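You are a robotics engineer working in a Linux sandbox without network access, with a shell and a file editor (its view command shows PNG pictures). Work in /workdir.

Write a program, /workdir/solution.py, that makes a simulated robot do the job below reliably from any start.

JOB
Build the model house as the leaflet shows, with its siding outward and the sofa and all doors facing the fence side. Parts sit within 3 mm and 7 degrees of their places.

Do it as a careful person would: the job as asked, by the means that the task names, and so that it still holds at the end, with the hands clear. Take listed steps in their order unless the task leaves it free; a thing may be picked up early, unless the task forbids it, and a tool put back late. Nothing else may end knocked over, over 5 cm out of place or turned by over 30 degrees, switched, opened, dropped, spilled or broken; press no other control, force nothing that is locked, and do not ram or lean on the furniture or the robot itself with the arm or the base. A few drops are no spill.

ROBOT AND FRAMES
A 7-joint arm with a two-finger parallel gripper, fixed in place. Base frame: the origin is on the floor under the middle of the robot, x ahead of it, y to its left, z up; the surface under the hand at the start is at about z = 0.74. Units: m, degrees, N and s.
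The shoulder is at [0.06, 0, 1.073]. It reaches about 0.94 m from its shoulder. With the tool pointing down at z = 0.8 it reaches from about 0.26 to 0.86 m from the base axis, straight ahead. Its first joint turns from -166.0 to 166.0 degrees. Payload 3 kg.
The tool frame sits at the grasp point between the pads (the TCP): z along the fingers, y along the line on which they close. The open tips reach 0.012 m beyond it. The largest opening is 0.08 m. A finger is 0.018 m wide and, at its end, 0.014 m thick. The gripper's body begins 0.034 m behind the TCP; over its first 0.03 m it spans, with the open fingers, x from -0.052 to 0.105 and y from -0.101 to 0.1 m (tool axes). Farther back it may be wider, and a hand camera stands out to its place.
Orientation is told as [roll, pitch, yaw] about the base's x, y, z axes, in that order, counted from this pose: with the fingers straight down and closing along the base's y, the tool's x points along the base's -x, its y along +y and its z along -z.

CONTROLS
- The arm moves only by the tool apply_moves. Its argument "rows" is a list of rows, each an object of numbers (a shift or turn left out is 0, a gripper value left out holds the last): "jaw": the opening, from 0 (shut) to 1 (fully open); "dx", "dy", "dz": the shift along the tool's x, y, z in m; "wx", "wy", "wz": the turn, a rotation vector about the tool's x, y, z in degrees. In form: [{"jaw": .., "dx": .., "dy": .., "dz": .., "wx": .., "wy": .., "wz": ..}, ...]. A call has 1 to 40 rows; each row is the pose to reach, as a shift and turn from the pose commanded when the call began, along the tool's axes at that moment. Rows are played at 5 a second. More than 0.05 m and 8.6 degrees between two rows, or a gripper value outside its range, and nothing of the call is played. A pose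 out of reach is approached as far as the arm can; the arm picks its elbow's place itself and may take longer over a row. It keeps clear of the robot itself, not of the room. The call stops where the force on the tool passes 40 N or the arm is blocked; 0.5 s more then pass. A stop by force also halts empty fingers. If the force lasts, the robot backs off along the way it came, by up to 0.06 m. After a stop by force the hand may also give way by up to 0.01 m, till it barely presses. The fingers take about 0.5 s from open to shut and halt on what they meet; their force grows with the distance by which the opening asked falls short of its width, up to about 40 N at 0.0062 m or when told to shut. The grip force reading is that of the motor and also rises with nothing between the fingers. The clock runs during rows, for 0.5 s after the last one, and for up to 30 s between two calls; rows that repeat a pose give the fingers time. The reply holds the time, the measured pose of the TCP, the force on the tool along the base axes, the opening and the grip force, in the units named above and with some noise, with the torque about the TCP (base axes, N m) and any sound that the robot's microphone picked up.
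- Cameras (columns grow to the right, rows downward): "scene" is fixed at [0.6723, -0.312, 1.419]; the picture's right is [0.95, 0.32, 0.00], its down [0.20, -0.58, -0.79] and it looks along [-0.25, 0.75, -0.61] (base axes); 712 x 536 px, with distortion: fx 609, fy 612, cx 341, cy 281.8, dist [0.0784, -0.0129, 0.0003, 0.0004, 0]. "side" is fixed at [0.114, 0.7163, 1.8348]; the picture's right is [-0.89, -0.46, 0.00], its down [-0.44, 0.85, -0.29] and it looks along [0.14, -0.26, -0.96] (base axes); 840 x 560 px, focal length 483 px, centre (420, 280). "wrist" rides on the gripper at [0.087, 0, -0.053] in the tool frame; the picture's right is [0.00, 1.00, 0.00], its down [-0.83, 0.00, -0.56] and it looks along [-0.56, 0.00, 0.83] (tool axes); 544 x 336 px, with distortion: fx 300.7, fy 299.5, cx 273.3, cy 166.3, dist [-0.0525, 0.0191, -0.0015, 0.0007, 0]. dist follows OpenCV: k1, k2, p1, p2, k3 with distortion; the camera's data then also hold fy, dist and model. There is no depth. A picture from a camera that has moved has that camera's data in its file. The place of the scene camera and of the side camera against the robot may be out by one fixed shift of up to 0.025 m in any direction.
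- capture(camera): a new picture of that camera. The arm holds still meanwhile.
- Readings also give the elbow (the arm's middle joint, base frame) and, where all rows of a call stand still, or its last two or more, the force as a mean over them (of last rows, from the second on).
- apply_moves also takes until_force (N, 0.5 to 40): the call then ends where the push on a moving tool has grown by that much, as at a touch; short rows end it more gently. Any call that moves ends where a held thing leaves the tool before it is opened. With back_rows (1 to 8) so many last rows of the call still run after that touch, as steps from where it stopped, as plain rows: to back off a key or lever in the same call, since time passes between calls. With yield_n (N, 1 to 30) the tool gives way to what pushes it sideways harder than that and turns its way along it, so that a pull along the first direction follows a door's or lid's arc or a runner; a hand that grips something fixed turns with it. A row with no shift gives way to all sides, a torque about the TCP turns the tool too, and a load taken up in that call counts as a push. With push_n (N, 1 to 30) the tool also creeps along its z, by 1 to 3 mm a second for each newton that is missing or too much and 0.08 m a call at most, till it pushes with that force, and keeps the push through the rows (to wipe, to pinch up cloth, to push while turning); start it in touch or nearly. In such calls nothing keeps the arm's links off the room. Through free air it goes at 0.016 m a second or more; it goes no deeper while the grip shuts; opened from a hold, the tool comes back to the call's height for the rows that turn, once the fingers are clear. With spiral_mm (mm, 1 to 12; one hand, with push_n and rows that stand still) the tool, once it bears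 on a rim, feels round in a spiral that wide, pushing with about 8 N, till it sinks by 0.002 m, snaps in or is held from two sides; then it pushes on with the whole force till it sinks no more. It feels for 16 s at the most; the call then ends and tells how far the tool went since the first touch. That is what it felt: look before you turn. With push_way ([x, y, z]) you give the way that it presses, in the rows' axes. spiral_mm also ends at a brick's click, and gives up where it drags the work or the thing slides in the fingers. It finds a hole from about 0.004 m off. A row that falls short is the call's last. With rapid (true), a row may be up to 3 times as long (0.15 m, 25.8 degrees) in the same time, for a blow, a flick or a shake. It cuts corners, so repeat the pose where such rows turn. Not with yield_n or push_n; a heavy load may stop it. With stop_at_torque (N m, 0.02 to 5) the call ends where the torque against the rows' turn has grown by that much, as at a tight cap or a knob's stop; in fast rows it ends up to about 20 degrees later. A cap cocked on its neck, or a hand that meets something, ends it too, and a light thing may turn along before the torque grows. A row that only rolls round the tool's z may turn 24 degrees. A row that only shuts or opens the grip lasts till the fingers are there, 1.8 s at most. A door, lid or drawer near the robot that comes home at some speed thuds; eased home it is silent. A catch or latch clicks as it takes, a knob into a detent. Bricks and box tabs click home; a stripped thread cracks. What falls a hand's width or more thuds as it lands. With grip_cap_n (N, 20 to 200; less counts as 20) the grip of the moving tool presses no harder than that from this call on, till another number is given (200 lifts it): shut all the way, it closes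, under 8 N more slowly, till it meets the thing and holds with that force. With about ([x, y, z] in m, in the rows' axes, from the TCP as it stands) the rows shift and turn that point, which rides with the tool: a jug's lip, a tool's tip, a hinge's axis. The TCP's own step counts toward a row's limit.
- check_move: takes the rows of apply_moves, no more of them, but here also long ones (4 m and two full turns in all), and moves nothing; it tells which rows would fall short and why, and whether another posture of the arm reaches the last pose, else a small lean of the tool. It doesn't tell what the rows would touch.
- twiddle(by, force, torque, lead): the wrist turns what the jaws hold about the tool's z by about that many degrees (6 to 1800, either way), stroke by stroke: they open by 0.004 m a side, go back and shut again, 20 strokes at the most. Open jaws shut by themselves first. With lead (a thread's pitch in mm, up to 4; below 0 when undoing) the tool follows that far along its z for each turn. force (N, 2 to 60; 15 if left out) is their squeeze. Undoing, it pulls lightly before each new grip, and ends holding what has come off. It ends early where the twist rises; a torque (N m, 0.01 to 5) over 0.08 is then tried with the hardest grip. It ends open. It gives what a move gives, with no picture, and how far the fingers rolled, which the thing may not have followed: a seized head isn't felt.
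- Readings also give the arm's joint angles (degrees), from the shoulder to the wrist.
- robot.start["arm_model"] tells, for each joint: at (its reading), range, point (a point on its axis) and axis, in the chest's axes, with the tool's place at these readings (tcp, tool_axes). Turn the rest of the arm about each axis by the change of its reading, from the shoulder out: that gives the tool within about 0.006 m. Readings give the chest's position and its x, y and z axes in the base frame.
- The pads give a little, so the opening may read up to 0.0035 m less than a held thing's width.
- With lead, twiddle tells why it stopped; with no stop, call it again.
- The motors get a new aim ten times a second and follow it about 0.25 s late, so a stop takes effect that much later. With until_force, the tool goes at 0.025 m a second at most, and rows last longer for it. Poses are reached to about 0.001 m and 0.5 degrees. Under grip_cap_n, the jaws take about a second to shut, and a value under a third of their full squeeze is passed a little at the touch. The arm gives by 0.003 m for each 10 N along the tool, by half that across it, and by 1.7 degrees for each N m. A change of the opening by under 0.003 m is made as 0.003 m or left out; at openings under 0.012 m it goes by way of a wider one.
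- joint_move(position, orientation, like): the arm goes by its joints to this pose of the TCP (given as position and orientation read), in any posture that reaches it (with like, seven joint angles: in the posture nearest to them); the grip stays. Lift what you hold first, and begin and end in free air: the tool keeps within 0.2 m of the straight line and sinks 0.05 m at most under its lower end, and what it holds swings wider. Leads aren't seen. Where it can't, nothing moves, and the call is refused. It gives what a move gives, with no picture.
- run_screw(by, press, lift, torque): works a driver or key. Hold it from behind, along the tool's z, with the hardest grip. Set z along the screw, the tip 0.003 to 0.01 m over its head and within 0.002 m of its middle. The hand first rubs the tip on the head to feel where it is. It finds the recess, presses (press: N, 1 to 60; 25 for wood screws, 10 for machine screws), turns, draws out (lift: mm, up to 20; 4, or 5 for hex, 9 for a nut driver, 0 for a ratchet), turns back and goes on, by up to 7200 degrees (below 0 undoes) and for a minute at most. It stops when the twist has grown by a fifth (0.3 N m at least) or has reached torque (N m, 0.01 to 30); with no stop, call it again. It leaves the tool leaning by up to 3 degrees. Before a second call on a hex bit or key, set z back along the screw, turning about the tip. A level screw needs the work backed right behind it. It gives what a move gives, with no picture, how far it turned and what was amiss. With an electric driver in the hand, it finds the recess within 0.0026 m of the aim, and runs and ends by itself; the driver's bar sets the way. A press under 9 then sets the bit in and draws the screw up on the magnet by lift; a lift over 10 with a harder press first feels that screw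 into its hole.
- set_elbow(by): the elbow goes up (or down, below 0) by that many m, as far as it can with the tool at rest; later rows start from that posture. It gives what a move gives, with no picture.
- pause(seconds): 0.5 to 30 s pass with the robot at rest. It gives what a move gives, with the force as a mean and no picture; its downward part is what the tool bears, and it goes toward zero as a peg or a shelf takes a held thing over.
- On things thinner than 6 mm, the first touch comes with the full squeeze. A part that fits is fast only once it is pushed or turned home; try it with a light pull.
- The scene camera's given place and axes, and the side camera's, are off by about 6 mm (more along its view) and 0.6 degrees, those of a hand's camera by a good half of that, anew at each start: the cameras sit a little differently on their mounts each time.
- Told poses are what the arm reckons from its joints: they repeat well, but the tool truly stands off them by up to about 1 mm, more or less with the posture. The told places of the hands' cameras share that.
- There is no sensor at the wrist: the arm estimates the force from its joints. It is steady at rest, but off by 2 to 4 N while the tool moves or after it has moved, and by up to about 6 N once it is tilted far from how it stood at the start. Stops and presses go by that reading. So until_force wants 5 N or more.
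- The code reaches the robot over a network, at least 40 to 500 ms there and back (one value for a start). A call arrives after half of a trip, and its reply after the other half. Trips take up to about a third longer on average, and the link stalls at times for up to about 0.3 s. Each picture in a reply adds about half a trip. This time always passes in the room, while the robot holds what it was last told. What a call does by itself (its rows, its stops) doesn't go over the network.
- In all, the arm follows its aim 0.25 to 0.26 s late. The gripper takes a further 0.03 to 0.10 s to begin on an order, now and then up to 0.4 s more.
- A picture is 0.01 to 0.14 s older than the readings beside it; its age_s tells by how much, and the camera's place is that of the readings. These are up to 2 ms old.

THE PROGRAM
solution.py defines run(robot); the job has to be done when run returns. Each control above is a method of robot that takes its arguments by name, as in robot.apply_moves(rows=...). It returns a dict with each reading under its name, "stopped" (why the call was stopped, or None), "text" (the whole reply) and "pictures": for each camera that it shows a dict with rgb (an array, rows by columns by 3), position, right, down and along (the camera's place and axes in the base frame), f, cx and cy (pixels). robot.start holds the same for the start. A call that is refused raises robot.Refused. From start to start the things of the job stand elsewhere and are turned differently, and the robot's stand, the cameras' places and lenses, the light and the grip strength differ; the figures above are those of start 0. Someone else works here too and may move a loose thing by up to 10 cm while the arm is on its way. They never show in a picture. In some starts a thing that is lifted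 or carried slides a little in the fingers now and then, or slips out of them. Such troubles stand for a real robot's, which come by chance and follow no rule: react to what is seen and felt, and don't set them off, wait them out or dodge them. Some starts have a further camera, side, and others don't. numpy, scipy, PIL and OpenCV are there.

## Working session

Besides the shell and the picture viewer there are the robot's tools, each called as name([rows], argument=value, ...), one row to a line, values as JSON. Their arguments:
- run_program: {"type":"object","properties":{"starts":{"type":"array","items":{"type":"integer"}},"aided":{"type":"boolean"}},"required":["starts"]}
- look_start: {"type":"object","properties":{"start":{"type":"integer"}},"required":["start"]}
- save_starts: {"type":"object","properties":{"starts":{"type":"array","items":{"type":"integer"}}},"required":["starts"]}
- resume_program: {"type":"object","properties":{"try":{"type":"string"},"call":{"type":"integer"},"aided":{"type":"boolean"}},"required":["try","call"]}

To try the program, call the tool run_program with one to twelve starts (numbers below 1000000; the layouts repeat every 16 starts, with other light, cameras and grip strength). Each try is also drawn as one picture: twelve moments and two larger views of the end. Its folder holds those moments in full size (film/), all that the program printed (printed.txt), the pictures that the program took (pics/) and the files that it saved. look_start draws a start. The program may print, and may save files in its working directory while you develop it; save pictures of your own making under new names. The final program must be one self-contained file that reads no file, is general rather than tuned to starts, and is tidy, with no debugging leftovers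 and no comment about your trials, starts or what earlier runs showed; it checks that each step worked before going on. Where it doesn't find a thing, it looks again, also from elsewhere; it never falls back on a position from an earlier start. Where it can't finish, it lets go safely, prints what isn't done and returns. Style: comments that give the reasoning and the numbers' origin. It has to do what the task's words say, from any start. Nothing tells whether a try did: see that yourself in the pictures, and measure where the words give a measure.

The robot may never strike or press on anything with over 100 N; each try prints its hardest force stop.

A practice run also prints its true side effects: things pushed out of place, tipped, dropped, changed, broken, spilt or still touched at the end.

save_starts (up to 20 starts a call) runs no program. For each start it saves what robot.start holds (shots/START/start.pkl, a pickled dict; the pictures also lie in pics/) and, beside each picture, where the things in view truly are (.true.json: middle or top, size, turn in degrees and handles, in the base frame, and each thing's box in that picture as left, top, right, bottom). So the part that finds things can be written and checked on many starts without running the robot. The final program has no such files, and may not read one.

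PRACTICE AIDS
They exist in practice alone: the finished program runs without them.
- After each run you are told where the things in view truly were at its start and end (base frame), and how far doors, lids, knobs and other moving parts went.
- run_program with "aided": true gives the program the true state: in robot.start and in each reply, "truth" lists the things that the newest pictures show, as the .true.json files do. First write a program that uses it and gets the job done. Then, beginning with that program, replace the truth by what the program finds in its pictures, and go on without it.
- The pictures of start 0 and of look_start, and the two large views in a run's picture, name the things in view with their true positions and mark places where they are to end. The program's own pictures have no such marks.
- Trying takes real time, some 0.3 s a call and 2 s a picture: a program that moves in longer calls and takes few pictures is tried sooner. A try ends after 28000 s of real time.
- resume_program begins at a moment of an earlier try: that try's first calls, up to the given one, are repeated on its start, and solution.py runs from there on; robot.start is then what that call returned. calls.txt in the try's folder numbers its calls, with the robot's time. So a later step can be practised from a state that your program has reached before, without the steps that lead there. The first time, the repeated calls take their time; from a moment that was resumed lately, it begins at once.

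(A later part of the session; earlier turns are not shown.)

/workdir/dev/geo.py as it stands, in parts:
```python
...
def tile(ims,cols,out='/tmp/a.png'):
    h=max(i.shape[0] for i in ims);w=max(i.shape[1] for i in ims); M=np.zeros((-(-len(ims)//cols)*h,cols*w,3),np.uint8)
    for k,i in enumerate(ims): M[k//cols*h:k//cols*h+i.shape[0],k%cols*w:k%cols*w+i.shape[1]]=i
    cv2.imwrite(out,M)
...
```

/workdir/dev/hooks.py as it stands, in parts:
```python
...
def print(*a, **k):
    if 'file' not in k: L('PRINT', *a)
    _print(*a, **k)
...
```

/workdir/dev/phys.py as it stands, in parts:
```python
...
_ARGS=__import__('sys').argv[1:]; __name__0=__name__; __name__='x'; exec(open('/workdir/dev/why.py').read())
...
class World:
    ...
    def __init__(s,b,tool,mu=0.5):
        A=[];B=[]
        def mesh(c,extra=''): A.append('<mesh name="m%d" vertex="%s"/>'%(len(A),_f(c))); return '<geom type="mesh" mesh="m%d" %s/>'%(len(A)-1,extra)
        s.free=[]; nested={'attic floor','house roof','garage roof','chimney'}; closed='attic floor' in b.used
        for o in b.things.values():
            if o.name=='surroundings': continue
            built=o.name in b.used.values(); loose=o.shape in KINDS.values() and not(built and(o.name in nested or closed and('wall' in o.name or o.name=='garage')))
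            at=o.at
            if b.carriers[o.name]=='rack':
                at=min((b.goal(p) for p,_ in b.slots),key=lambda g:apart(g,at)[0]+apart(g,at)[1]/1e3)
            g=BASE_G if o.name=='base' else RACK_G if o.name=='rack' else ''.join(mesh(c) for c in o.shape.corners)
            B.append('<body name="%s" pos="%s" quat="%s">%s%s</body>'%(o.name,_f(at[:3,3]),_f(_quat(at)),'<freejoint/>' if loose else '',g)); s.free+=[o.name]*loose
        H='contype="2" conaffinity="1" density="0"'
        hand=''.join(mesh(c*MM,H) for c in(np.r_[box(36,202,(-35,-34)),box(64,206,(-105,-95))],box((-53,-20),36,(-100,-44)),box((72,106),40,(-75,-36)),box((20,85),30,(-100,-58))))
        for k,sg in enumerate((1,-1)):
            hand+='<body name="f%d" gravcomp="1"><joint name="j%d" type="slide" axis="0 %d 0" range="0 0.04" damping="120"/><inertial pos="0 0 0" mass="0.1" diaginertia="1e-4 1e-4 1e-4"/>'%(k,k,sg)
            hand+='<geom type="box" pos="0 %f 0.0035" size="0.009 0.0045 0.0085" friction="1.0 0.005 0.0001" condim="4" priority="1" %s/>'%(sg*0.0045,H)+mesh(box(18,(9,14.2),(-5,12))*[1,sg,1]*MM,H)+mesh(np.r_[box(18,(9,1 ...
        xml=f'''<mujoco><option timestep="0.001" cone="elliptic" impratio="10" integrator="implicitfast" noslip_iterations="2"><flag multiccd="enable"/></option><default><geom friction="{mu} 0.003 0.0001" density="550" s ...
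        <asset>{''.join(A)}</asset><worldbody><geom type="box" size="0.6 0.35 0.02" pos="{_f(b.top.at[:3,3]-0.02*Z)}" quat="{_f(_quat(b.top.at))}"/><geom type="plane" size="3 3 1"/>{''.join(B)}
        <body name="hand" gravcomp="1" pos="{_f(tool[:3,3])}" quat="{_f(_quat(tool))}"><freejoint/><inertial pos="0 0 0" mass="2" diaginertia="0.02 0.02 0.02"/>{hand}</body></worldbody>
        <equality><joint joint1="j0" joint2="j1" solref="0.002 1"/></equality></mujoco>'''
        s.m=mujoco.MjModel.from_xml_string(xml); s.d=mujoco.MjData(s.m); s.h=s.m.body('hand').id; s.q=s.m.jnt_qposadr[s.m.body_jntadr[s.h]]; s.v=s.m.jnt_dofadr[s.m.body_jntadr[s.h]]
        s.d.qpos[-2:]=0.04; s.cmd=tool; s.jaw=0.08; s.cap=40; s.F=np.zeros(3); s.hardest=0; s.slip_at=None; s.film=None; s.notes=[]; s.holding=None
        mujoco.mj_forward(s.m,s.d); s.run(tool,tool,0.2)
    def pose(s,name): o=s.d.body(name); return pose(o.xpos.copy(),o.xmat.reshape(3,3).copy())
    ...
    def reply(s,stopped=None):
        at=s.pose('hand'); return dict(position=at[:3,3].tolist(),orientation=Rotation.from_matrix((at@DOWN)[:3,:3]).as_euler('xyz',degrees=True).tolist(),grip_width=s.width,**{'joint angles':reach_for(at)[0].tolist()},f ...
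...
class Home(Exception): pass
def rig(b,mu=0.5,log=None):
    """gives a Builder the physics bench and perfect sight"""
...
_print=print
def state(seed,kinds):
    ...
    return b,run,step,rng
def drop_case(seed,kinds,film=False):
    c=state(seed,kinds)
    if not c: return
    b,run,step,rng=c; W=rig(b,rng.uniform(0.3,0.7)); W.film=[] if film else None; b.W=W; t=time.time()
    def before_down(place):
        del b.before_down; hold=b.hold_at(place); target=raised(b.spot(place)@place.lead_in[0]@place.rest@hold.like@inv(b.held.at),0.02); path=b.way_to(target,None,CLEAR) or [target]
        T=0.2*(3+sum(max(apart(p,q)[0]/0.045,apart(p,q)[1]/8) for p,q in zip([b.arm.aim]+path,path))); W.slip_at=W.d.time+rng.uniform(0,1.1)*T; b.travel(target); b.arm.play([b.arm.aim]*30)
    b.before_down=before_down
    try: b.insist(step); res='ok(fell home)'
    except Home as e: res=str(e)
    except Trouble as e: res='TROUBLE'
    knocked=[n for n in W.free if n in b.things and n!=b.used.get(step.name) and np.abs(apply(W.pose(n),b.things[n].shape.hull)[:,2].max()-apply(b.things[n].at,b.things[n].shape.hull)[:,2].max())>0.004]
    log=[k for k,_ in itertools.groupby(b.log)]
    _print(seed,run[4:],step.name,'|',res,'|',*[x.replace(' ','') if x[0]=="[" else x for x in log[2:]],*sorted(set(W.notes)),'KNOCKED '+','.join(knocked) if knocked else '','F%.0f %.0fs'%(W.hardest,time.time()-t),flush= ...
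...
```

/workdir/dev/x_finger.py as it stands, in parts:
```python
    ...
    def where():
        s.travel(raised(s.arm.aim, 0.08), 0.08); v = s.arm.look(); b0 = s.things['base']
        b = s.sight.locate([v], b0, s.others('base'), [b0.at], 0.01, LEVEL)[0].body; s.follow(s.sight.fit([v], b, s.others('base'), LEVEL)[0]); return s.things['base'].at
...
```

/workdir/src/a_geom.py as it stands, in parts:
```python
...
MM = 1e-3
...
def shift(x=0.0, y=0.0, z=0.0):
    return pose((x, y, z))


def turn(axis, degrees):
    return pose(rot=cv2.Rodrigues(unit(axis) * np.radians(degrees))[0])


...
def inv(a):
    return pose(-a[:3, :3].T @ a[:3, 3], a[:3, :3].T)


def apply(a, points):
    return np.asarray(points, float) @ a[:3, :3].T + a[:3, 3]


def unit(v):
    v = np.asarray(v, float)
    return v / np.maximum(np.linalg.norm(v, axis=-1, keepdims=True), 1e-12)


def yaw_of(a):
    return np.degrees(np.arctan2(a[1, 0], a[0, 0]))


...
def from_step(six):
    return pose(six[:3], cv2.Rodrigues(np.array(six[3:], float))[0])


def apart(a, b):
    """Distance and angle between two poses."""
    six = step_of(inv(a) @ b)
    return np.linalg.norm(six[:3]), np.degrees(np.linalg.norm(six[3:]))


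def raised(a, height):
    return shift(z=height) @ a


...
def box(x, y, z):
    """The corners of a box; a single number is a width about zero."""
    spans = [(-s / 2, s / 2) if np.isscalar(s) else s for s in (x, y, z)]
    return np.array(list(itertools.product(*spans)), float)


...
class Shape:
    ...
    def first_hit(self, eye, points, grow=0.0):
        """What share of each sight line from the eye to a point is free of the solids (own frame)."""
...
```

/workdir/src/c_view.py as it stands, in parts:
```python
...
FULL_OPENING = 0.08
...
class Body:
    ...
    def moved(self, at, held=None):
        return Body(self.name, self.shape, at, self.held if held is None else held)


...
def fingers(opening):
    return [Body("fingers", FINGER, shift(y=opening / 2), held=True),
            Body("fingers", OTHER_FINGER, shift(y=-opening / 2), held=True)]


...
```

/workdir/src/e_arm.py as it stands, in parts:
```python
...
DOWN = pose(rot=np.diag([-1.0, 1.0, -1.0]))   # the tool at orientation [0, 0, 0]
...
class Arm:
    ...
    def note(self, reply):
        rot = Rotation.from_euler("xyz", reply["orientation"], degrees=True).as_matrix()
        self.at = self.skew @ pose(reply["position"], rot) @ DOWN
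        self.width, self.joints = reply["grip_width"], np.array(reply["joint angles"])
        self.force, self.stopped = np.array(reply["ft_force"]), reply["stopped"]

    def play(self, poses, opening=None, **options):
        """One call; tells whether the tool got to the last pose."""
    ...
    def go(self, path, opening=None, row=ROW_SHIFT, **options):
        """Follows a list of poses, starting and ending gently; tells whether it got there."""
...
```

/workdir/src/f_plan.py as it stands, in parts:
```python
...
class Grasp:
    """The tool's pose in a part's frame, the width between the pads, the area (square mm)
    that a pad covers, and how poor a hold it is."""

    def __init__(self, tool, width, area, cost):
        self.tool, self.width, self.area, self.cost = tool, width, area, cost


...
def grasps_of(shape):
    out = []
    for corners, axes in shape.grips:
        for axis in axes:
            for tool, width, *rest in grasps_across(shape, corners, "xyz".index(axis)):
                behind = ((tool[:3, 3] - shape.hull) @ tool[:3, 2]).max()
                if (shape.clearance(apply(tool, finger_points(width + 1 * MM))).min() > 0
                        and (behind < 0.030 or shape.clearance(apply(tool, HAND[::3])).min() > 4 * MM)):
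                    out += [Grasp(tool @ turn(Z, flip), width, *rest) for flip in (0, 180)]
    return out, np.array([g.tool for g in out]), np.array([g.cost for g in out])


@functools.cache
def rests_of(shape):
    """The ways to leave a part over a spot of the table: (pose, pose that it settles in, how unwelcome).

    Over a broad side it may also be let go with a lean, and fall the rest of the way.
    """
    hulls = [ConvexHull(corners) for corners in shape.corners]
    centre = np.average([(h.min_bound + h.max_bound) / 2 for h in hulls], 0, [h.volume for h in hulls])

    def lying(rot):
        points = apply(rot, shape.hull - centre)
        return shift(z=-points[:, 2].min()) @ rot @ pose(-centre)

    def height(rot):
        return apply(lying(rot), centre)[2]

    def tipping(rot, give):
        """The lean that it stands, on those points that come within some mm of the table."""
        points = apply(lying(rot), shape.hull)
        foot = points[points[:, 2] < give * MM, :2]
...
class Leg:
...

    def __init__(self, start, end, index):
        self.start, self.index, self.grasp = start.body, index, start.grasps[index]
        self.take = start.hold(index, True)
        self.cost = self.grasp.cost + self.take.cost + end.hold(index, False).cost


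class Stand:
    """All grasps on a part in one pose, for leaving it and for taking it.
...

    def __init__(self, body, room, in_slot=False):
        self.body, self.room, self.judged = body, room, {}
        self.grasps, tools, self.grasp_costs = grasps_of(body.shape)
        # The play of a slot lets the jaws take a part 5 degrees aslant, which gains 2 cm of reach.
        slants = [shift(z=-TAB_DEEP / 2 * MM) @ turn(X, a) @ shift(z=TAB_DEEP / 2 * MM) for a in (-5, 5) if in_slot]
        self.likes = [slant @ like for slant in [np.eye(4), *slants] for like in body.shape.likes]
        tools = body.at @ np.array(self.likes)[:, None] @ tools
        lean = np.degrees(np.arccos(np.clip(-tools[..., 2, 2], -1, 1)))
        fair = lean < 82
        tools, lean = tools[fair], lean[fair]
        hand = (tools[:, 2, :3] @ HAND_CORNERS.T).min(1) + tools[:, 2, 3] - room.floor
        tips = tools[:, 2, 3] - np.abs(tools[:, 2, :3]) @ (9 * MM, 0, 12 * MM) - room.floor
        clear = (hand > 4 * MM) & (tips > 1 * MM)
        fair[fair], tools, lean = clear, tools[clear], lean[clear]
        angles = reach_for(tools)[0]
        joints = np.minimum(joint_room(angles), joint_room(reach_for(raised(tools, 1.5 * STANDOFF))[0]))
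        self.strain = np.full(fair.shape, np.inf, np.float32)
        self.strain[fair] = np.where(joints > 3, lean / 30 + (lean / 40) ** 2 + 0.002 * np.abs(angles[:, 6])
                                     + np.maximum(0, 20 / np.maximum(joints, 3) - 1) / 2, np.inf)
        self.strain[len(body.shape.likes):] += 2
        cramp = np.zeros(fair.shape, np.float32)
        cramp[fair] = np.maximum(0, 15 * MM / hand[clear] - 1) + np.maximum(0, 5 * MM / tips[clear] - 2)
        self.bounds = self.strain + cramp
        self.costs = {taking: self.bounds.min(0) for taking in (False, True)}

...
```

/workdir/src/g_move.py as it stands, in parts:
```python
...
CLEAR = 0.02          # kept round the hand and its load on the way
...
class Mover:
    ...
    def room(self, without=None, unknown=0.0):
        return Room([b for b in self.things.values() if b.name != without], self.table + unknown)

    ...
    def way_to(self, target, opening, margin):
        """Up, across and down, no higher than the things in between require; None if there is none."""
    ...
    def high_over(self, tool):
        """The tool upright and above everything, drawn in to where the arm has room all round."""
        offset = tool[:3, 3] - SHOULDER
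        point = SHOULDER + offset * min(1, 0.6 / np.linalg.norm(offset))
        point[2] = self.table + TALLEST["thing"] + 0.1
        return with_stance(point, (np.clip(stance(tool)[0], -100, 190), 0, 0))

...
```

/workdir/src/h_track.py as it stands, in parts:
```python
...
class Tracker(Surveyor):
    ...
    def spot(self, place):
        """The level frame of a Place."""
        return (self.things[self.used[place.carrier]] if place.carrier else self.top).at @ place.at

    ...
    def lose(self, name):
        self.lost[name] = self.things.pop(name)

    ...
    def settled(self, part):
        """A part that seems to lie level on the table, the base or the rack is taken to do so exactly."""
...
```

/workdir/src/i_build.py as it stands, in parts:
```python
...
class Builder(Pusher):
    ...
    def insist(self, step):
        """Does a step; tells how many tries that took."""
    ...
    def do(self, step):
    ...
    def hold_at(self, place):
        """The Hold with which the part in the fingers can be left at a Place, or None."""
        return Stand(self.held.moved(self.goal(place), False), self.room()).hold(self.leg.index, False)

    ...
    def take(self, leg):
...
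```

```bash
cd /workdir; export OMP_NUM_THREADS=1; python - <<'E'
s=open('dev/phys.py').read()
s=s[:s.index('def drop_case')]+'''def landings(seed,kinds,count=12):
    """one take, then many slips from it"""
    c=state(seed,kinds)
    if not c: return []
    b,run,step,rng=c; W=rig(b); out=[]
    def before_down(place):
        hold=b.hold_at(place); target=raised(b.spot(place)@place.lead_in[0]@place.rest@hold.like@inv(b.held.at),0.02); path=b.way_to(target,None,CLEAR) or [target]
        T=0.2*(3+sum(max(apart(p,q)[0]/0.045,apart(p,q)[1]/8) for p,q in zip([b.arm.aim]+path,path))); keep=(__import__('copy').copy(W.d),W.cmd,W.reply()); name=b.held.name
        for k in range(count):
            mujoco.mj_copyData(W.d,W.m,keep[0]); W.cmd=b.arm.aim=keep[1]; b.arm.note(keep[2]); W.jaw=0; b.arm.gripping=True; mu=rng.uniform(0.3,0.7); W.m.geom_friction[W.m.geom_priority==0,0]=mu
            W.slip_at=W.d.time+rng.uniform(0,1.0)*T
            try: b.arm.go(path); b.arm.play([b.arm.aim]*30)
            except Trouble: pass
            W.run(W.cmd,W.cmd,1.5,999); out.append(dict(seed=seed,kinds=kinds,k=k,mu=mu,name=name,step=step.name,run=run,poses={n:W.pose(n) for n in W.free}))
        raise Home('')
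    b.before_down=before_down
    try: b.do(step)
    except (Home,Trouble): pass
    return out
def load(c):
    b,run,step,rng=state(c['seed'],c['kinds']); old=dict(b.things); carriers=dict(b.carriers)
    free=World(b,b.high_over(pose(b.things['base'].at[:3,3])@DOWN)).free
    for n,at in c['poses'].items(): b.things[n]=b.things[n].moved(at); b.carriers[n]=None
    W=rig(b,c['mu']); b.W=W; b.things,b.carriers=old,carriers; b.used[step.name]=c['name']; b.lose(c['name']); return b,step
def recover_case(c,film=False):
    b,step=load(c); W=b.W; W.film=[] if film else None; t=time.time(); plan=b.plan_push; seen=set()
    def plan2(part):
        try: return plan(part)
        except Trouble: raise Home('NO WAY')
    b.plan_push=plan2
    try: b.insist(step); res='ok(fell home)'
    except Home as e: res=str(e)
    except Trouble as e: res='TROUBLE'
    knocked=[n for n in W.free if n in b.things and n!=b.used.get(step.name) and np.abs(apply(W.pose(n),b.things[n].shape.hull)[:,2].max()-apply(b.things[n].at,b.things[n].shape.hull)[:,2].max())>0.004]
    log=[k for k,_ in itertools.groupby(b.log)]
    _print('%d.%d'%(c['seed'],c['k']),c['run'][4:],step.name,'|',res,'|',*[x.replace(' ','') if x[0]=='[' else x for x in log],*sorted(set(W.notes)),'KNOCKED '+','.join(knocked) if knocked else '','F%.0f %.0fs'%(W.hardest,time.time()-t),flush=True); return b
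def all_cases(): return {'%d.%d'%(c['seed'],c['k']):c for f in sorted(glob.glob('/workdir/dev/land/*.pkl')) for c in pickle.load(open(f,'rb'))}
if __name__0=='__main__' and _ARGS[0]=='land':
    os.makedirs('/workdir/dev/land',exist_ok=True)
    for seed in range(int(_ARGS[1]),int(_ARGS[2])): pickle.dump(landings(seed,_ARGS[3:] or ['']),open('/workdir/dev/land/%05d.pkl'%seed,'wb'))
elif __name__0=='__main__':
    C=all_cases()
    for k in _ARGS: recover_case(C[k])
'''
open('dev/phys.py','w').write(s)
E
time (timeout 560 python dev/phys.py land 0 12 wall > /tmp/p1.txt 2>&1 &  timeout 560 python dev/phys.py land 12 24 wall > /tmp/p2.txt 2>&1; wait); cat /tmp/p1.txt /tmp/p2.txt | cut -c1-260; ls dev/land | wc -l
```

```text
24
real	4m17.020s
user	8m22.975s
sys	0m0.311s
```

```bash
cd /workdir; export OMP_NUM_THREADS=1; cat > dev/landstat.py <<'E'
import sys; A=sys.argv[1:]; sys.argv=['x']; __name__='m'
exec(open('/workdir/dev/phys.py').read())
import collections
C=all_cases(); G=collections.defaultdict(list)
for k,c in C.items():
    if A and not any(a in c['step'] for a in A): continue
    at=c['poses'][c['name']]; a=np.degrees(np.arccos(min(1,abs(at[2,1]))))
    G['off' if at[2,3]<0.5 else 'flat' if a<2 else '2-12' if a<12 else '12-25' if a<25 else '25-50' if a<50 else '50-85' if a<85 else 'upright'].append(k)
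for g,v in G.items(): print(g,len(v),*(v if g!='upright' else []))
E
python dev/landstat.py wall
```

```text
upright 118
12-25 63 0.2 0.11 1.3 2.5 2.9 4.1 4.2 4.3 4.5 4.8 4.10 4.11 5.2 5.4 5.5 5.7 5.9 8.0 8.10 9.0 9.2 9.9 9.11 10.0 10.1 10.2 10.10 11.4 11.5 11.10 12.1 13.0 13.4 13.6 13.7 13.8 13.9 14.0 14.3 14.5 14.6 14.7 14.9 15.1 15.8 17.2 17.4 18.2 18.3 18.7 20.1 20.4 20.9 21.2 21.6 21.7 21.9 21.10 21.11 22.8 22.11 23.7 23.10
flat 49 0.3 0.5 0.6 1.11 2.0 2.1 2.3 3.7 3.8 3.10 5.11 6.0 6.3 6.8 6.9 6.10 6.11 7.0 7.10 8.4 8.5 8.6 9.7 9.8 11.7 12.8 13.2 14.11 15.2 16.1 16.6 16.9 18.4 18.10 19.2 19.5 19.6 19.7 19.10 19.11 20.7 20.11 21.0 21.1 22.5 22.7 23.2 23.3 23.8
50-85 19 0.10 1.4 2.6 5.6 10.3 10.4 10.11 12.3 13.3 14.1 14.8 14.10 15.4 15.11 17.11 18.5 20.10 22.1 22.2
25-50 28 2.4 2.8 5.0 5.10 6.6 8.2 8.8 9.10 10.5 10.6 10.7 10.8 10.9 12.11 13.10 13.11 14.2 14.4 17.0 17.1 17.3 17.6 17.7 17.9 17.10 18.8 20.3 22.9
2-12 11 3.11 4.9 7.6 15.0 15.3 15.5 15.7 15.9 20.5 20.8 22.4
```

```bash
cd /workdir; export OMP_NUM_THREADS=1; cat > dev/pv.py <<'E'
"""pv.py cols case ... : sketches of bench landings -> /tmp/a.png"""
import sys; _A=sys.argv[1:]; sys.argv=['x']; _N=__name__; __name__='m'
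exec(open('/workdir/dev/phys.py').read())
def sketch(bodies,centre,yaw,name,size=290,span=0.17,dip=55,hand=None,text=''):
    cam=inv(pose(centre)@turn(Z,yaw)@turn(X,-90-dip)); im=np.full((size,size,3),235,np.uint8); zb=np.full((size,size),9.0); k=size/2/span
    items=[(apply(o.at,c),(0,200,255) if o.name==name else (90,170,90) if o.name=='base' else (130,130,130) if o.name=='rack' else (250,250,250) if o.name=='leaflet' else (200,160,130)) for o in bodies if o.name!='surroundings' for c in o.shape.corners]
    if hand:
        t,w=hand; items+=[(apply(t,c*MM),(80,80,220)) for c in(np.r_[box(36,202,(-35,-34)),box(64,206,(-60,-55))],box((72,106),40,(-75,-36)))]+[(apply(t@f.at,c),(40,40,160)) for f in fingers(w) for c in f.shape.corners]
    yy,xx=np.indices((size,size))
    for P,col in items:
        Q=apply(cam,P); h=ConvexHull(Q)
        for tri,eq in zip(h.simplices,h.equations):
            if eq[2]>-1e-3: continue
            m=np.zeros((size,size),np.uint8); cv2.fillConvexPoly(m,np.round((Q[tri,:2]*k+size/2)*16).astype(np.int32),1,shift=4); m=m>0
            z=-(eq[0]*(xx[m]-size/2)/k+eq[1]*(yy[m]-size/2)/k+eq[3])/eq[2]; z=np.clip(z,Q[tri,2].min(),Q[tri,2].max()); up=z<zb[m]; idx=(yy[m][up],xx[m][up]); zb[idx]=z[up]; im[idx]=np.array(col)*(0.45+0.55*max(0,eq[:3]@unit((0.35,-0.6,-0.7))))
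    cv2.putText(im,text,(3,14),0,0.45,(0,0,200),1); return im
def case_sketch(k,c,**o):
    b,run,step,rng=state(c['seed'],c['kinds']); B=[x.moved(c['poses'].get(x.name,x.at)) for x in b.things.values()]; p=[x for x in B if x.name==c['name']][0]
    return sketch(B,apply(p.at,p.shape.middle),yaw_of(b.things['base'].at)+15,p.name,text='%s %.0f'%(k,np.degrees(np.arccos(min(1,abs(p.at[2,1]))))),**o)
def film(b,name,count=12,t0=0,t1=1,yaw=15,**o):
    F=b.W.film; F=F[int(t0*len(F)):int(t1*len(F))]; B={**b.lost,**b.things,**({b.held.name:b.held} if b.held else {})}; out=[]
    for i in np.linspace(0,len(F)-1,count).astype(int):
        t,w,P=F[i]; out.append(sketch([x.moved(P.get(n,x.at)) for n,x in B.items()],F[0][2][name][:3,3]+0.02*Z,yaw_of(B['base'].at)+yaw,name,hand=(t,w),text=str(i),**o))
    return out
if _N=='__main__':
    C=all_cases(); tile([case_sketch(k,C[k],size=240) for k in _A[1:]],int(_A[0]))
E
python dev/pv.py 6 0.2 1.3 2.5 4.1 4.5 5.2 5.7 8.0 9.0 10.0 11.4 12.1 13.0 14.0 15.1 17.2 18.2 20.1 21.2 22.8 2.4 5.0 6.6 8.2 9.10 10.5 12.11 13.10 17.0 20.3
```

```text
(no output)
```

View /tmp/a.png

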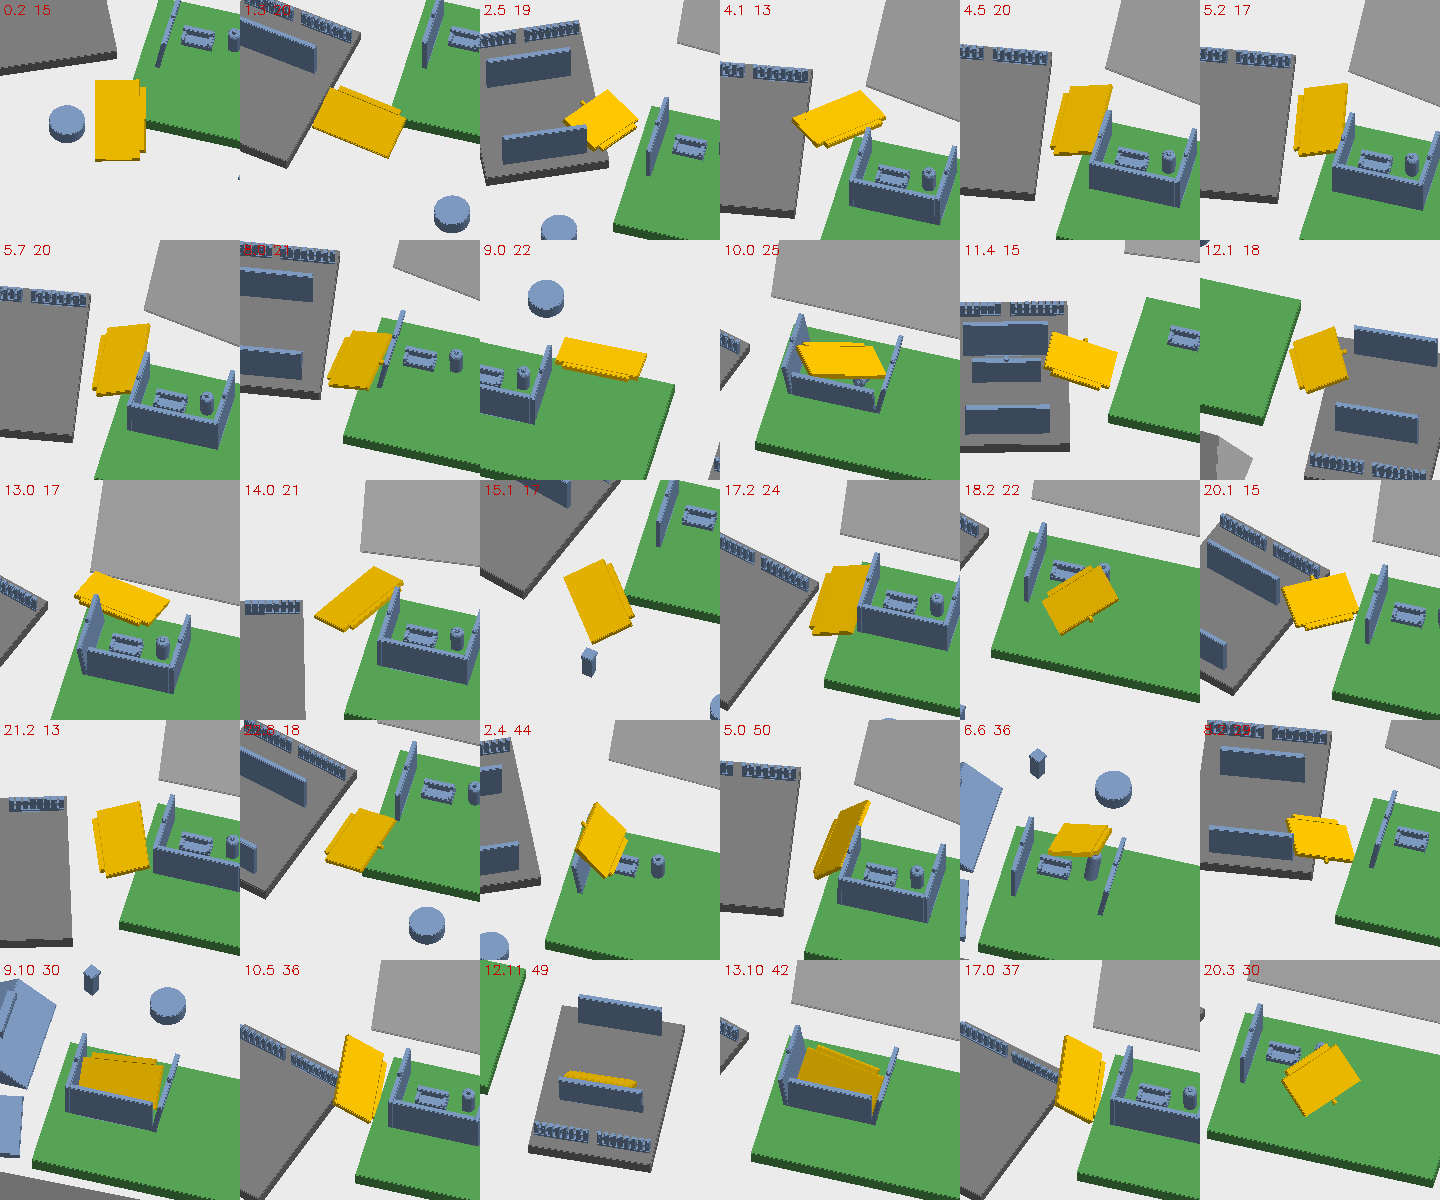

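```bash
cd /workdir; export OMP_NUM_THREADS=1; cat > /tmp/e.py <<'E'
from dev.ed import *
sub('src/f_plan.py','''    that a pad covers, and how poor a hold it is."""

    def __init__(self, tool, width, area, cost):
        self.tool, self.width, self.area, self.cost = tool, width, area, cost
''','''    that a pad covers, and how poor a hold it is. For a pinch askew, also the Grasp that it tends to."""

    def __init__(self, tool, width, area, cost, square=None):
        self.tool, self.width, self.area, self.cost, self.square = tool, width, area, cost, square
''')
sub('src/f_plan.py','''    return out, np.array([g.tool for g in out]), np.array([g.cost for g in out])

''','''    return out, np.array([g.tool for g in out]), np.array([g.cost for g in out])


@functools.cache
def pinches_of(shape):
    """Grasps turned askew at random. They are good enough to lift a part that leans, but not to place it."""
    dice, out = np.random.default_rng(0), []
    spots = np.array([(x, 0, z) for x in (-7, 0, 7) for z in range(-12, 13)]) * MM
    for grasp in dice.choice(grasps_of(shape)[0], 20000):
        slant = dice.uniform(-1, 1, 3) * (0.8, 0, 0.35) * min(1, (18 * MM / grasp.width) ** 0.5)
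        tool = grasp.tool @ shift(z=4 * MM) @ from_step(np.r_[0, 0, 0, slant]) @ shift(z=-4 * MM)
        # How far out from the middle each pad first meets the part, and where.
        eyes, ends = apply(tool, [10 * Y, -10 * Y]), apply(tool, [spots - 0.05 * Y, spots + 0.05 * Y])
        outs = np.array([10 - 10.05 * shape.first_hit(eye, end) for eye, end in zip(eyes, ends)])
        width, depths = outs.max(1).sum(), spots[(outs + 0.01 * spots[:, 2]).argmax(1), 2]
        bite = (outs.min(0) > -0.049).sum() * 5
        if bite >= 60 and -3 * MM < depths.min() < 9 * MM and width < FULL_OPENING - 5 * MM:
            cost = grasp.cost + 8 * np.linalg.norm(slant) + 200 / bite
            out.append(Grasp(tool @ shift(y=-np.diff(outs.max(1))[0] / 2), width, bite, cost, grasp))
    return out, np.array([g.tool for g in out]), np.array([g.cost for g in out])

''')
sub('src/f_plan.py','''    def __init__(self, start, end, index):
        self.start, self.index, self.grasp = start.body, index, start.grasps[index]
        self.take = start.hold(index, True)
        self.cost = self.grasp.cost + self.take.cost + end.hold(index, False).cost
''','''    def __init__(self, start, end, index):
        self.start, self.index, self.grasp = start.body, index, start.grasps[index]
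        self.take = start.hold(index, True)
        self.cost = self.grasp.cost + self.take.cost + end.hold(index, False).cost
''')
sub('src/f_plan.py','''    def __init__(self, body, room, in_slot=False):
        self.body, self.room, self.judged = body, room, {}
        self.grasps, tools, self.grasp_costs = grasps_of(body.shape)
''','''    def __init__(self, body, room, in_slot=False, choice=grasps_of):
        self.body, self.room, self.judged = body, room, {}
        self.grasps, tools, self.grasp_costs = choice(body.shape)
''')
E
PYTHONPATH=. python /tmp/e.py
cat > /tmp/c.py <<'E'
import sys; A=sys.argv[1:]; sys.argv=['x']; __name__='m'
exec(open('/workdir/dev/phys.py').read())
C=all_cases(); n=0
for k,c in list(C.items())[int(A[0])::2]:
    at=c['poses'][c['name']]; a=np.degrees(np.arccos(min(1,abs(at[2,1]))))
    if a>85 or at[2,3]<0.5: continue
    b,run,step,rng=state(c['seed'],c['kinds'])
    for m,p in c['poses'].items(): b.things[m]=b.things[m].moved(p)
    p=b.settled(b.things[c['name']]); t=time.time(); res=[]
    for choice in (grasps_of,pinches_of):
        S=Stand(p,b.room(p.name),choice=choice); bd=S.grasp_costs+S.costs[True]; got='-'
        for i in np.argsort(bd)[:np.isfinite(bd).sum()]:
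            h=S.hold(i,True)
            if h: g=S.grasps[i]; got='w%.0f a%d c%.1f+%.1f'%(g.width/MM,g.area,g.cost,h.cost)+(' slant %.0f'%apart(g.tool,g.square.tool)[1] if g.square else ''); break
        res.append(got)
        if got!='-': break
    _print(k,'%.0f'%a,*res,'%.0fs'%(time.time()-t),flush=True)
E
(timeout 560 python /tmp/c.py 0 > /tmp/p1.txt 2>&1 &  timeout 560 python /tmp/c.py 1 > /tmp/p2.txt 2>&1; wait); cat /tmp/p1.txt /tmp/p2.txt | sort -k2 -n | awk '{printf "%s; ", $0} END {print ""}' | fold -w 4000
```

```text
0.3 0 w70 a80 c1.2+3.1 1s; 0.5 0 w70 a64 c2.0+4.5 0s; 0.6 0 w70 a64 c3.1+2.4 0s; 1.11 0 w70 a80 c1.2+3.0 0s; 11.7 0 - - 0s; 14.11 0 w70 a80 c2.4+4.6 0s; 15.2 0 w70 a80 c1.2+4.9 0s; 16.1 0 w70 a64 c3.1+2.2 0s; 16.6 0 w70 a80 c1.2+3.9 0s; 16.9 0 w70 a80 c1.2+3.4 0s; 18.10 0 w70 a64 c2.7+1.9 0s; 19.10 0 w70 a64 c2.7+1.7 0s; 19.11 0 w70 a64 c2.7+1.7 0s; 19.2 0 w70 a64 c2.7+1.8 0s; 19.5 0 w70 a80 c2.0+3.0 0s; 19.6 0 w70 a64 c2.7+1.9 0s; 19.7 0 w70 a80 c2.0+3.1 0s; 2.0 0 w70 a64 c2.7+1.7 1s; 2.1 0 w70 a64 c2.7+1.9 1s; 2.3 0 w70 a64 c2.7+4.6 0s; 20.11 0 w70 a13 c6.3+5.4 0s; 20.7 0 w70 a64 c2.7+1.7 0s; 21.0 0 - - 0s; 21.1 0 - - 0s; 22.5 0 w70 a12 c6.6+6.4 0s; 23.2 0 w70 a65 c3.2+5.4 0s; 23.3 0 w70 a80 c2.4+3.9 0s; 23.8 0 w70 a80 c2.4+3.2 0s; 3.10 0 w70 a40 c4.2+4.8 0s; 3.7 0 w70 a37 c4.2+3.3 0s; 3.8 0 w70 a91 c1.6+1.0 0s; 5.11 0 w70 a48 c3.9+2.1 0s; 6.0 0 w70 a64 c2.0+1.7 0s; 6.10 0 w70 a64 c2.0+2.1 0s; 6.11 0 w70 a64 c2.0+2.3 0s; 6.3 0 w70 a37 c4.5+4.2 0s; 6.8 0 w70 a64 c2.0+2.7 0s; 6.9 0 w70 a37 c4.5+4.0 0s; 7.0 0 w70 a80 c1.2+2.4 0s; 8.4 0 w70 a37 c4.2+3.1 0s; 8.5 0 - - 1s; 8.6 0 w70 a64 c2.7+3.7 0s; 12.8 1 w70 a64 c2.7+5.7 0s; 18.4 1 w70 a41 c3.9+4.7 0s; 22.7 1 w70 a32 c4.7+3.2 0s; 7.10 1 w70 a112 c1.6+2.9 0s; 9.7 1 w70 a112 c0.5+0.1 0s; 9.8 1 w70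 a112 c0.5+0.4 0s; 13.2 2 w70 a91 c2.0+0.6 0s; 7.6 2 w70 a112 c1.6+2.9 0s; 3.11 4 w70 a91 c1.6+5.9 0s; 15.7 9 w70 a98 c0.5+1.8 0s; 15.0 10 w70 a89 c0.9+3.4 0s; 15.3 10 w70 a98 c0.5+0.1 0s; 20.5 11 w70 a15 c6.1+2.9 0s; 20.8 11 w70 a42 c3.9+3.5 0s; 22.4 11 - - 1s; 15.5 12 w70 a93 c1.8+4.7 0s; 15.9 12 w70 a98 c1.6+0.3 0s; 4.9 12 w70 a98 c0.5+0.2 0s; 11.5 13 - - 1s; 13.4 13 w70 a98 c0.5+0.8 0s; 14.6 13 - w56 a195 c6.5+5.4 slant 12 1s; 15.8 13 w70 a95 c0.6+3.9 0s; 21.2 13 - w72 a150 c6.4+5.3 slant 9 0s; 22.11 13 w70 a13 c6.2+6.2 0s; 4.1 13 w70 a68 c2.9+1.0 1s; 9.9 13 w70 a98 c0.5+4.3 0s; 10.10 14 w70 a98 c0.5+0.8 0s; 18.7 14 w70 a14 c6.2+4.6 0s; 0.2 15 w70 a102 c1.6+0.3 1s; 11.4 15 w70 a93 c1.5+0.6 0s; 20.1 15 w70 a112 c1.3+0.9 0s; 21.10 15 - - 1s; 21.9 15 - - 1s; 5.4 15 w70 a41 c4.3+1.2 0s; 20.9 16 - - 1s; 0.11 17 w70 a98 c0.5+0.8 0s; 13.0 17 - - 0s; 15.1 17 - w68 a225 c4.2+6.7 slant 12 0s; 2.9 17 w70 a91 c1.6+3.4 0s; 5.2 17 - w59 a255 c5.0+4.5 slant 16 0s; 9.2 17 w70 a91 c2.0+5.9 0s; 12.1 18 w70 a95 c1.3+5.5 0s; 22.8 18 - w51 a170 c10.1+6.4 slant 19 1s; 13.8 19 - - 0s; 14.9 19 - - 1s; 18.3 19 - - 1s; 2.5 19 - w49 a195 c10.6+3.8 slant 21 7s; 5.9 19 - w54 a300 c5.2+1.2 slant 21 0s; 1.3 20 - w72 a210 c3.1+2.7 slant 12 5s; 11.10 20 - w57 a160 c6.9+8.6 slant 12 1s; 13.6 20 - w61 a225 c6.9+4.8 slant 20 0s; 14.3 20 - - 1s; 23.10 20 - w73 a215 c3.6+1.3 slant 15 5s; 4.11 20 - w70 a230 c4.4+3.3 slant 13 0s; 4.2 20 w70 a98 c0.5+1.6 1s; 4.5 20 - w70 a230 c4.4+2.1 slant 13 5s; 5.7 20 - w70 a230 c4.4+2.1 slant 13 0s; 8.10 20 - - 1s; 14.0 21 - w57 a185 c7.8+4.1 slant 16 0s; 14.7 21 w70 a98 c1.6+2.4 0s; 4.3 21 w70 a81 c1.3+4.6 0s; 5.5 21 - w70 a225 c4.8+1.5 slant 14 0s; 8.0 21 - - 1s; 10.1 22 - - 1s; 10.2 22 - - 0s; 17.4 22 w70 a112 c1.6+1.1 0s; 18.2 22 w70 a102 c1.2+0.7 0s; 20.4 22 w70 a102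 c1.2+1.2 0s; 23.7 22 - w73 a215 c3.6+2.5 slant 15 0s; 4.10 22 - w58 a180 c5.9+5.0 slant 12 5s; 9.0 22 - w72 a210 c3.1+3.9 slant 12 0s; 14.5 23 w70 a102 c1.6+0.4 0s; 21.11 23 w70 a102 c1.6+0.4 0s; 21.6 23 - w21 a165 c11.1+4.4 slant 47 1s; 13.7 24 - - 1s; 17.2 24 - - 1s; 4.8 24 w70 a83 c2.3+3.5 0s; 9.11 24 - w51 a275 c5.4+1.8 slant 21 1s; 10.0 25 w70 a104 c0.5+1.6 0s; 10.7 25 w70 a91 c2.0+5.1 0s; 10.9 25 w70 a112 c1.6+1.6 0s; 13.9 25 w70 a95 c1.7+3.7 0s; 17.9 25 w70 a112 c1.6+3.2 0s; 21.7 25 w70 a104 c0.5+0.3 0s; 10.8 26 w70 a80 c2.4+3.5 0s; 17.1 27 w70 a112 c1.6+3.4 0s; 17.7 29 - w20 a200 c10.0+4.6 slant 45 1s; 8.2 29 w70 a74 c2.4+3.0 0s; 20.3 30 - w59 a265 c4.4+2.4 slant 17 0s; 8.8 30 w70 a106 c1.2+0.1 0s; 9.10 30 - w48 a245 c8.4+7.2 slant 22 1s; 13.11 31 - w72 a200 c5.2+4.5 slant 14 0s; 17.3 33 w70 a85 c2.2+4.5 0s; 18.8 33 - w65 a255 c4.5+5.2 slant 16 0s; 17.10 34 - w18 a255 c7.7+1.0 slant 38 0s; 5.10 34 w70 a104 c0.5+
2.2 0s; 14.4 35 - w60 a290 c4.2+4.1 slant 19 1s; 10.5 36 - w18 a255 c7.7+1.2 slant 38 0s; 6.6 36 w70 a98 c1.7+6.3 0s; 14.2 37 w70 a48 c4.0+3.0 0s; 17.0 37 - w18 a255 c7.7+1.1 slant 38 0s; 22.9 37 - w61 a270 c4.6+4.5 slant 17 0s; 10.6 39 w70 a104 c0.5+5.5 0s; 2.8 39 - w14 a200 c7.2+5.7 slant 27 7s; 13.10 42 - w18 a315 c6.4+2.2 slant 32 0s; 17.6 43 w70 a111 c0.5+2.0 0s; 2.4 44 w70 a98 c1.3+2.9 0s; 12.11 49 - - 0s; 10.11 50 - w13 a225 c4.3+2.1 slant 20 0s; 5.0 50 w6 a160 c3.2+4.8 0s; 2.6 52 w70 a89 c1.6+6.2 0s; 14.10 54 w6 a121 c4.0+5.3 0s; 14.1 57 w6 a256 c1.6+3.9 0s; 22.1 62 w70 a110 c1.2+0.1 0s; 10.3 69 w6 a184 c1.3+2.2 0s; 10.4 78 w6 a256 c1.5+0.6 0s; 20.10 78 w6 a256 c0.2+0.7 0s; 13.3 79 w6 a256 c0.1+0.6 0s; 1.4 80 w6 a256 c0.1+0.6 0s; 14.8 81 w6 a256 c0.1+0.5 0s; 18.5 81 w6 a256 c0.1+0.4 0s; 5.6 81 w6 a256 c0.2+0.5 0s; 0.10 82 w70 a98 c1.6+0.1 0s; 12.3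 82 w6 a256 c0.1+0.9 0s; 15.11 82 w6 a256 c0.2+0.4 0s; 15.4 82 w6 a256 c0.2+0.4 0s; 22.2 82 w6 a256 c0.1+0.3 0s; 17.11 84 w6 a256 c0.2+0.4 0s; 
```

```bash
cd /workdir && wc -l src/* && ls runs | tail -20
```

```text
   209 src/a_geom.py
   338 src/b_kit.py
   285 src/c_view.py
   112 src/d_find.py
   218 src/d_trace.py
   211 src/e_arm.py
   321 src/f_plan.py
    91 src/g_move.py
   214 src/h_survey.py
   185 src/h_track.py
   122 src/i_a_push.py
   273 src/i_build.py
  2579 total
022_start31
022_start34
022_start41
024_start196
024_start199
024_start200
024_start201
024_start205
025_start205
026_start205
027_start208
027_start209
027_start210
027_start211
027_start213
027_start214
028_start218
028_start219
028_start220
028_start222
```

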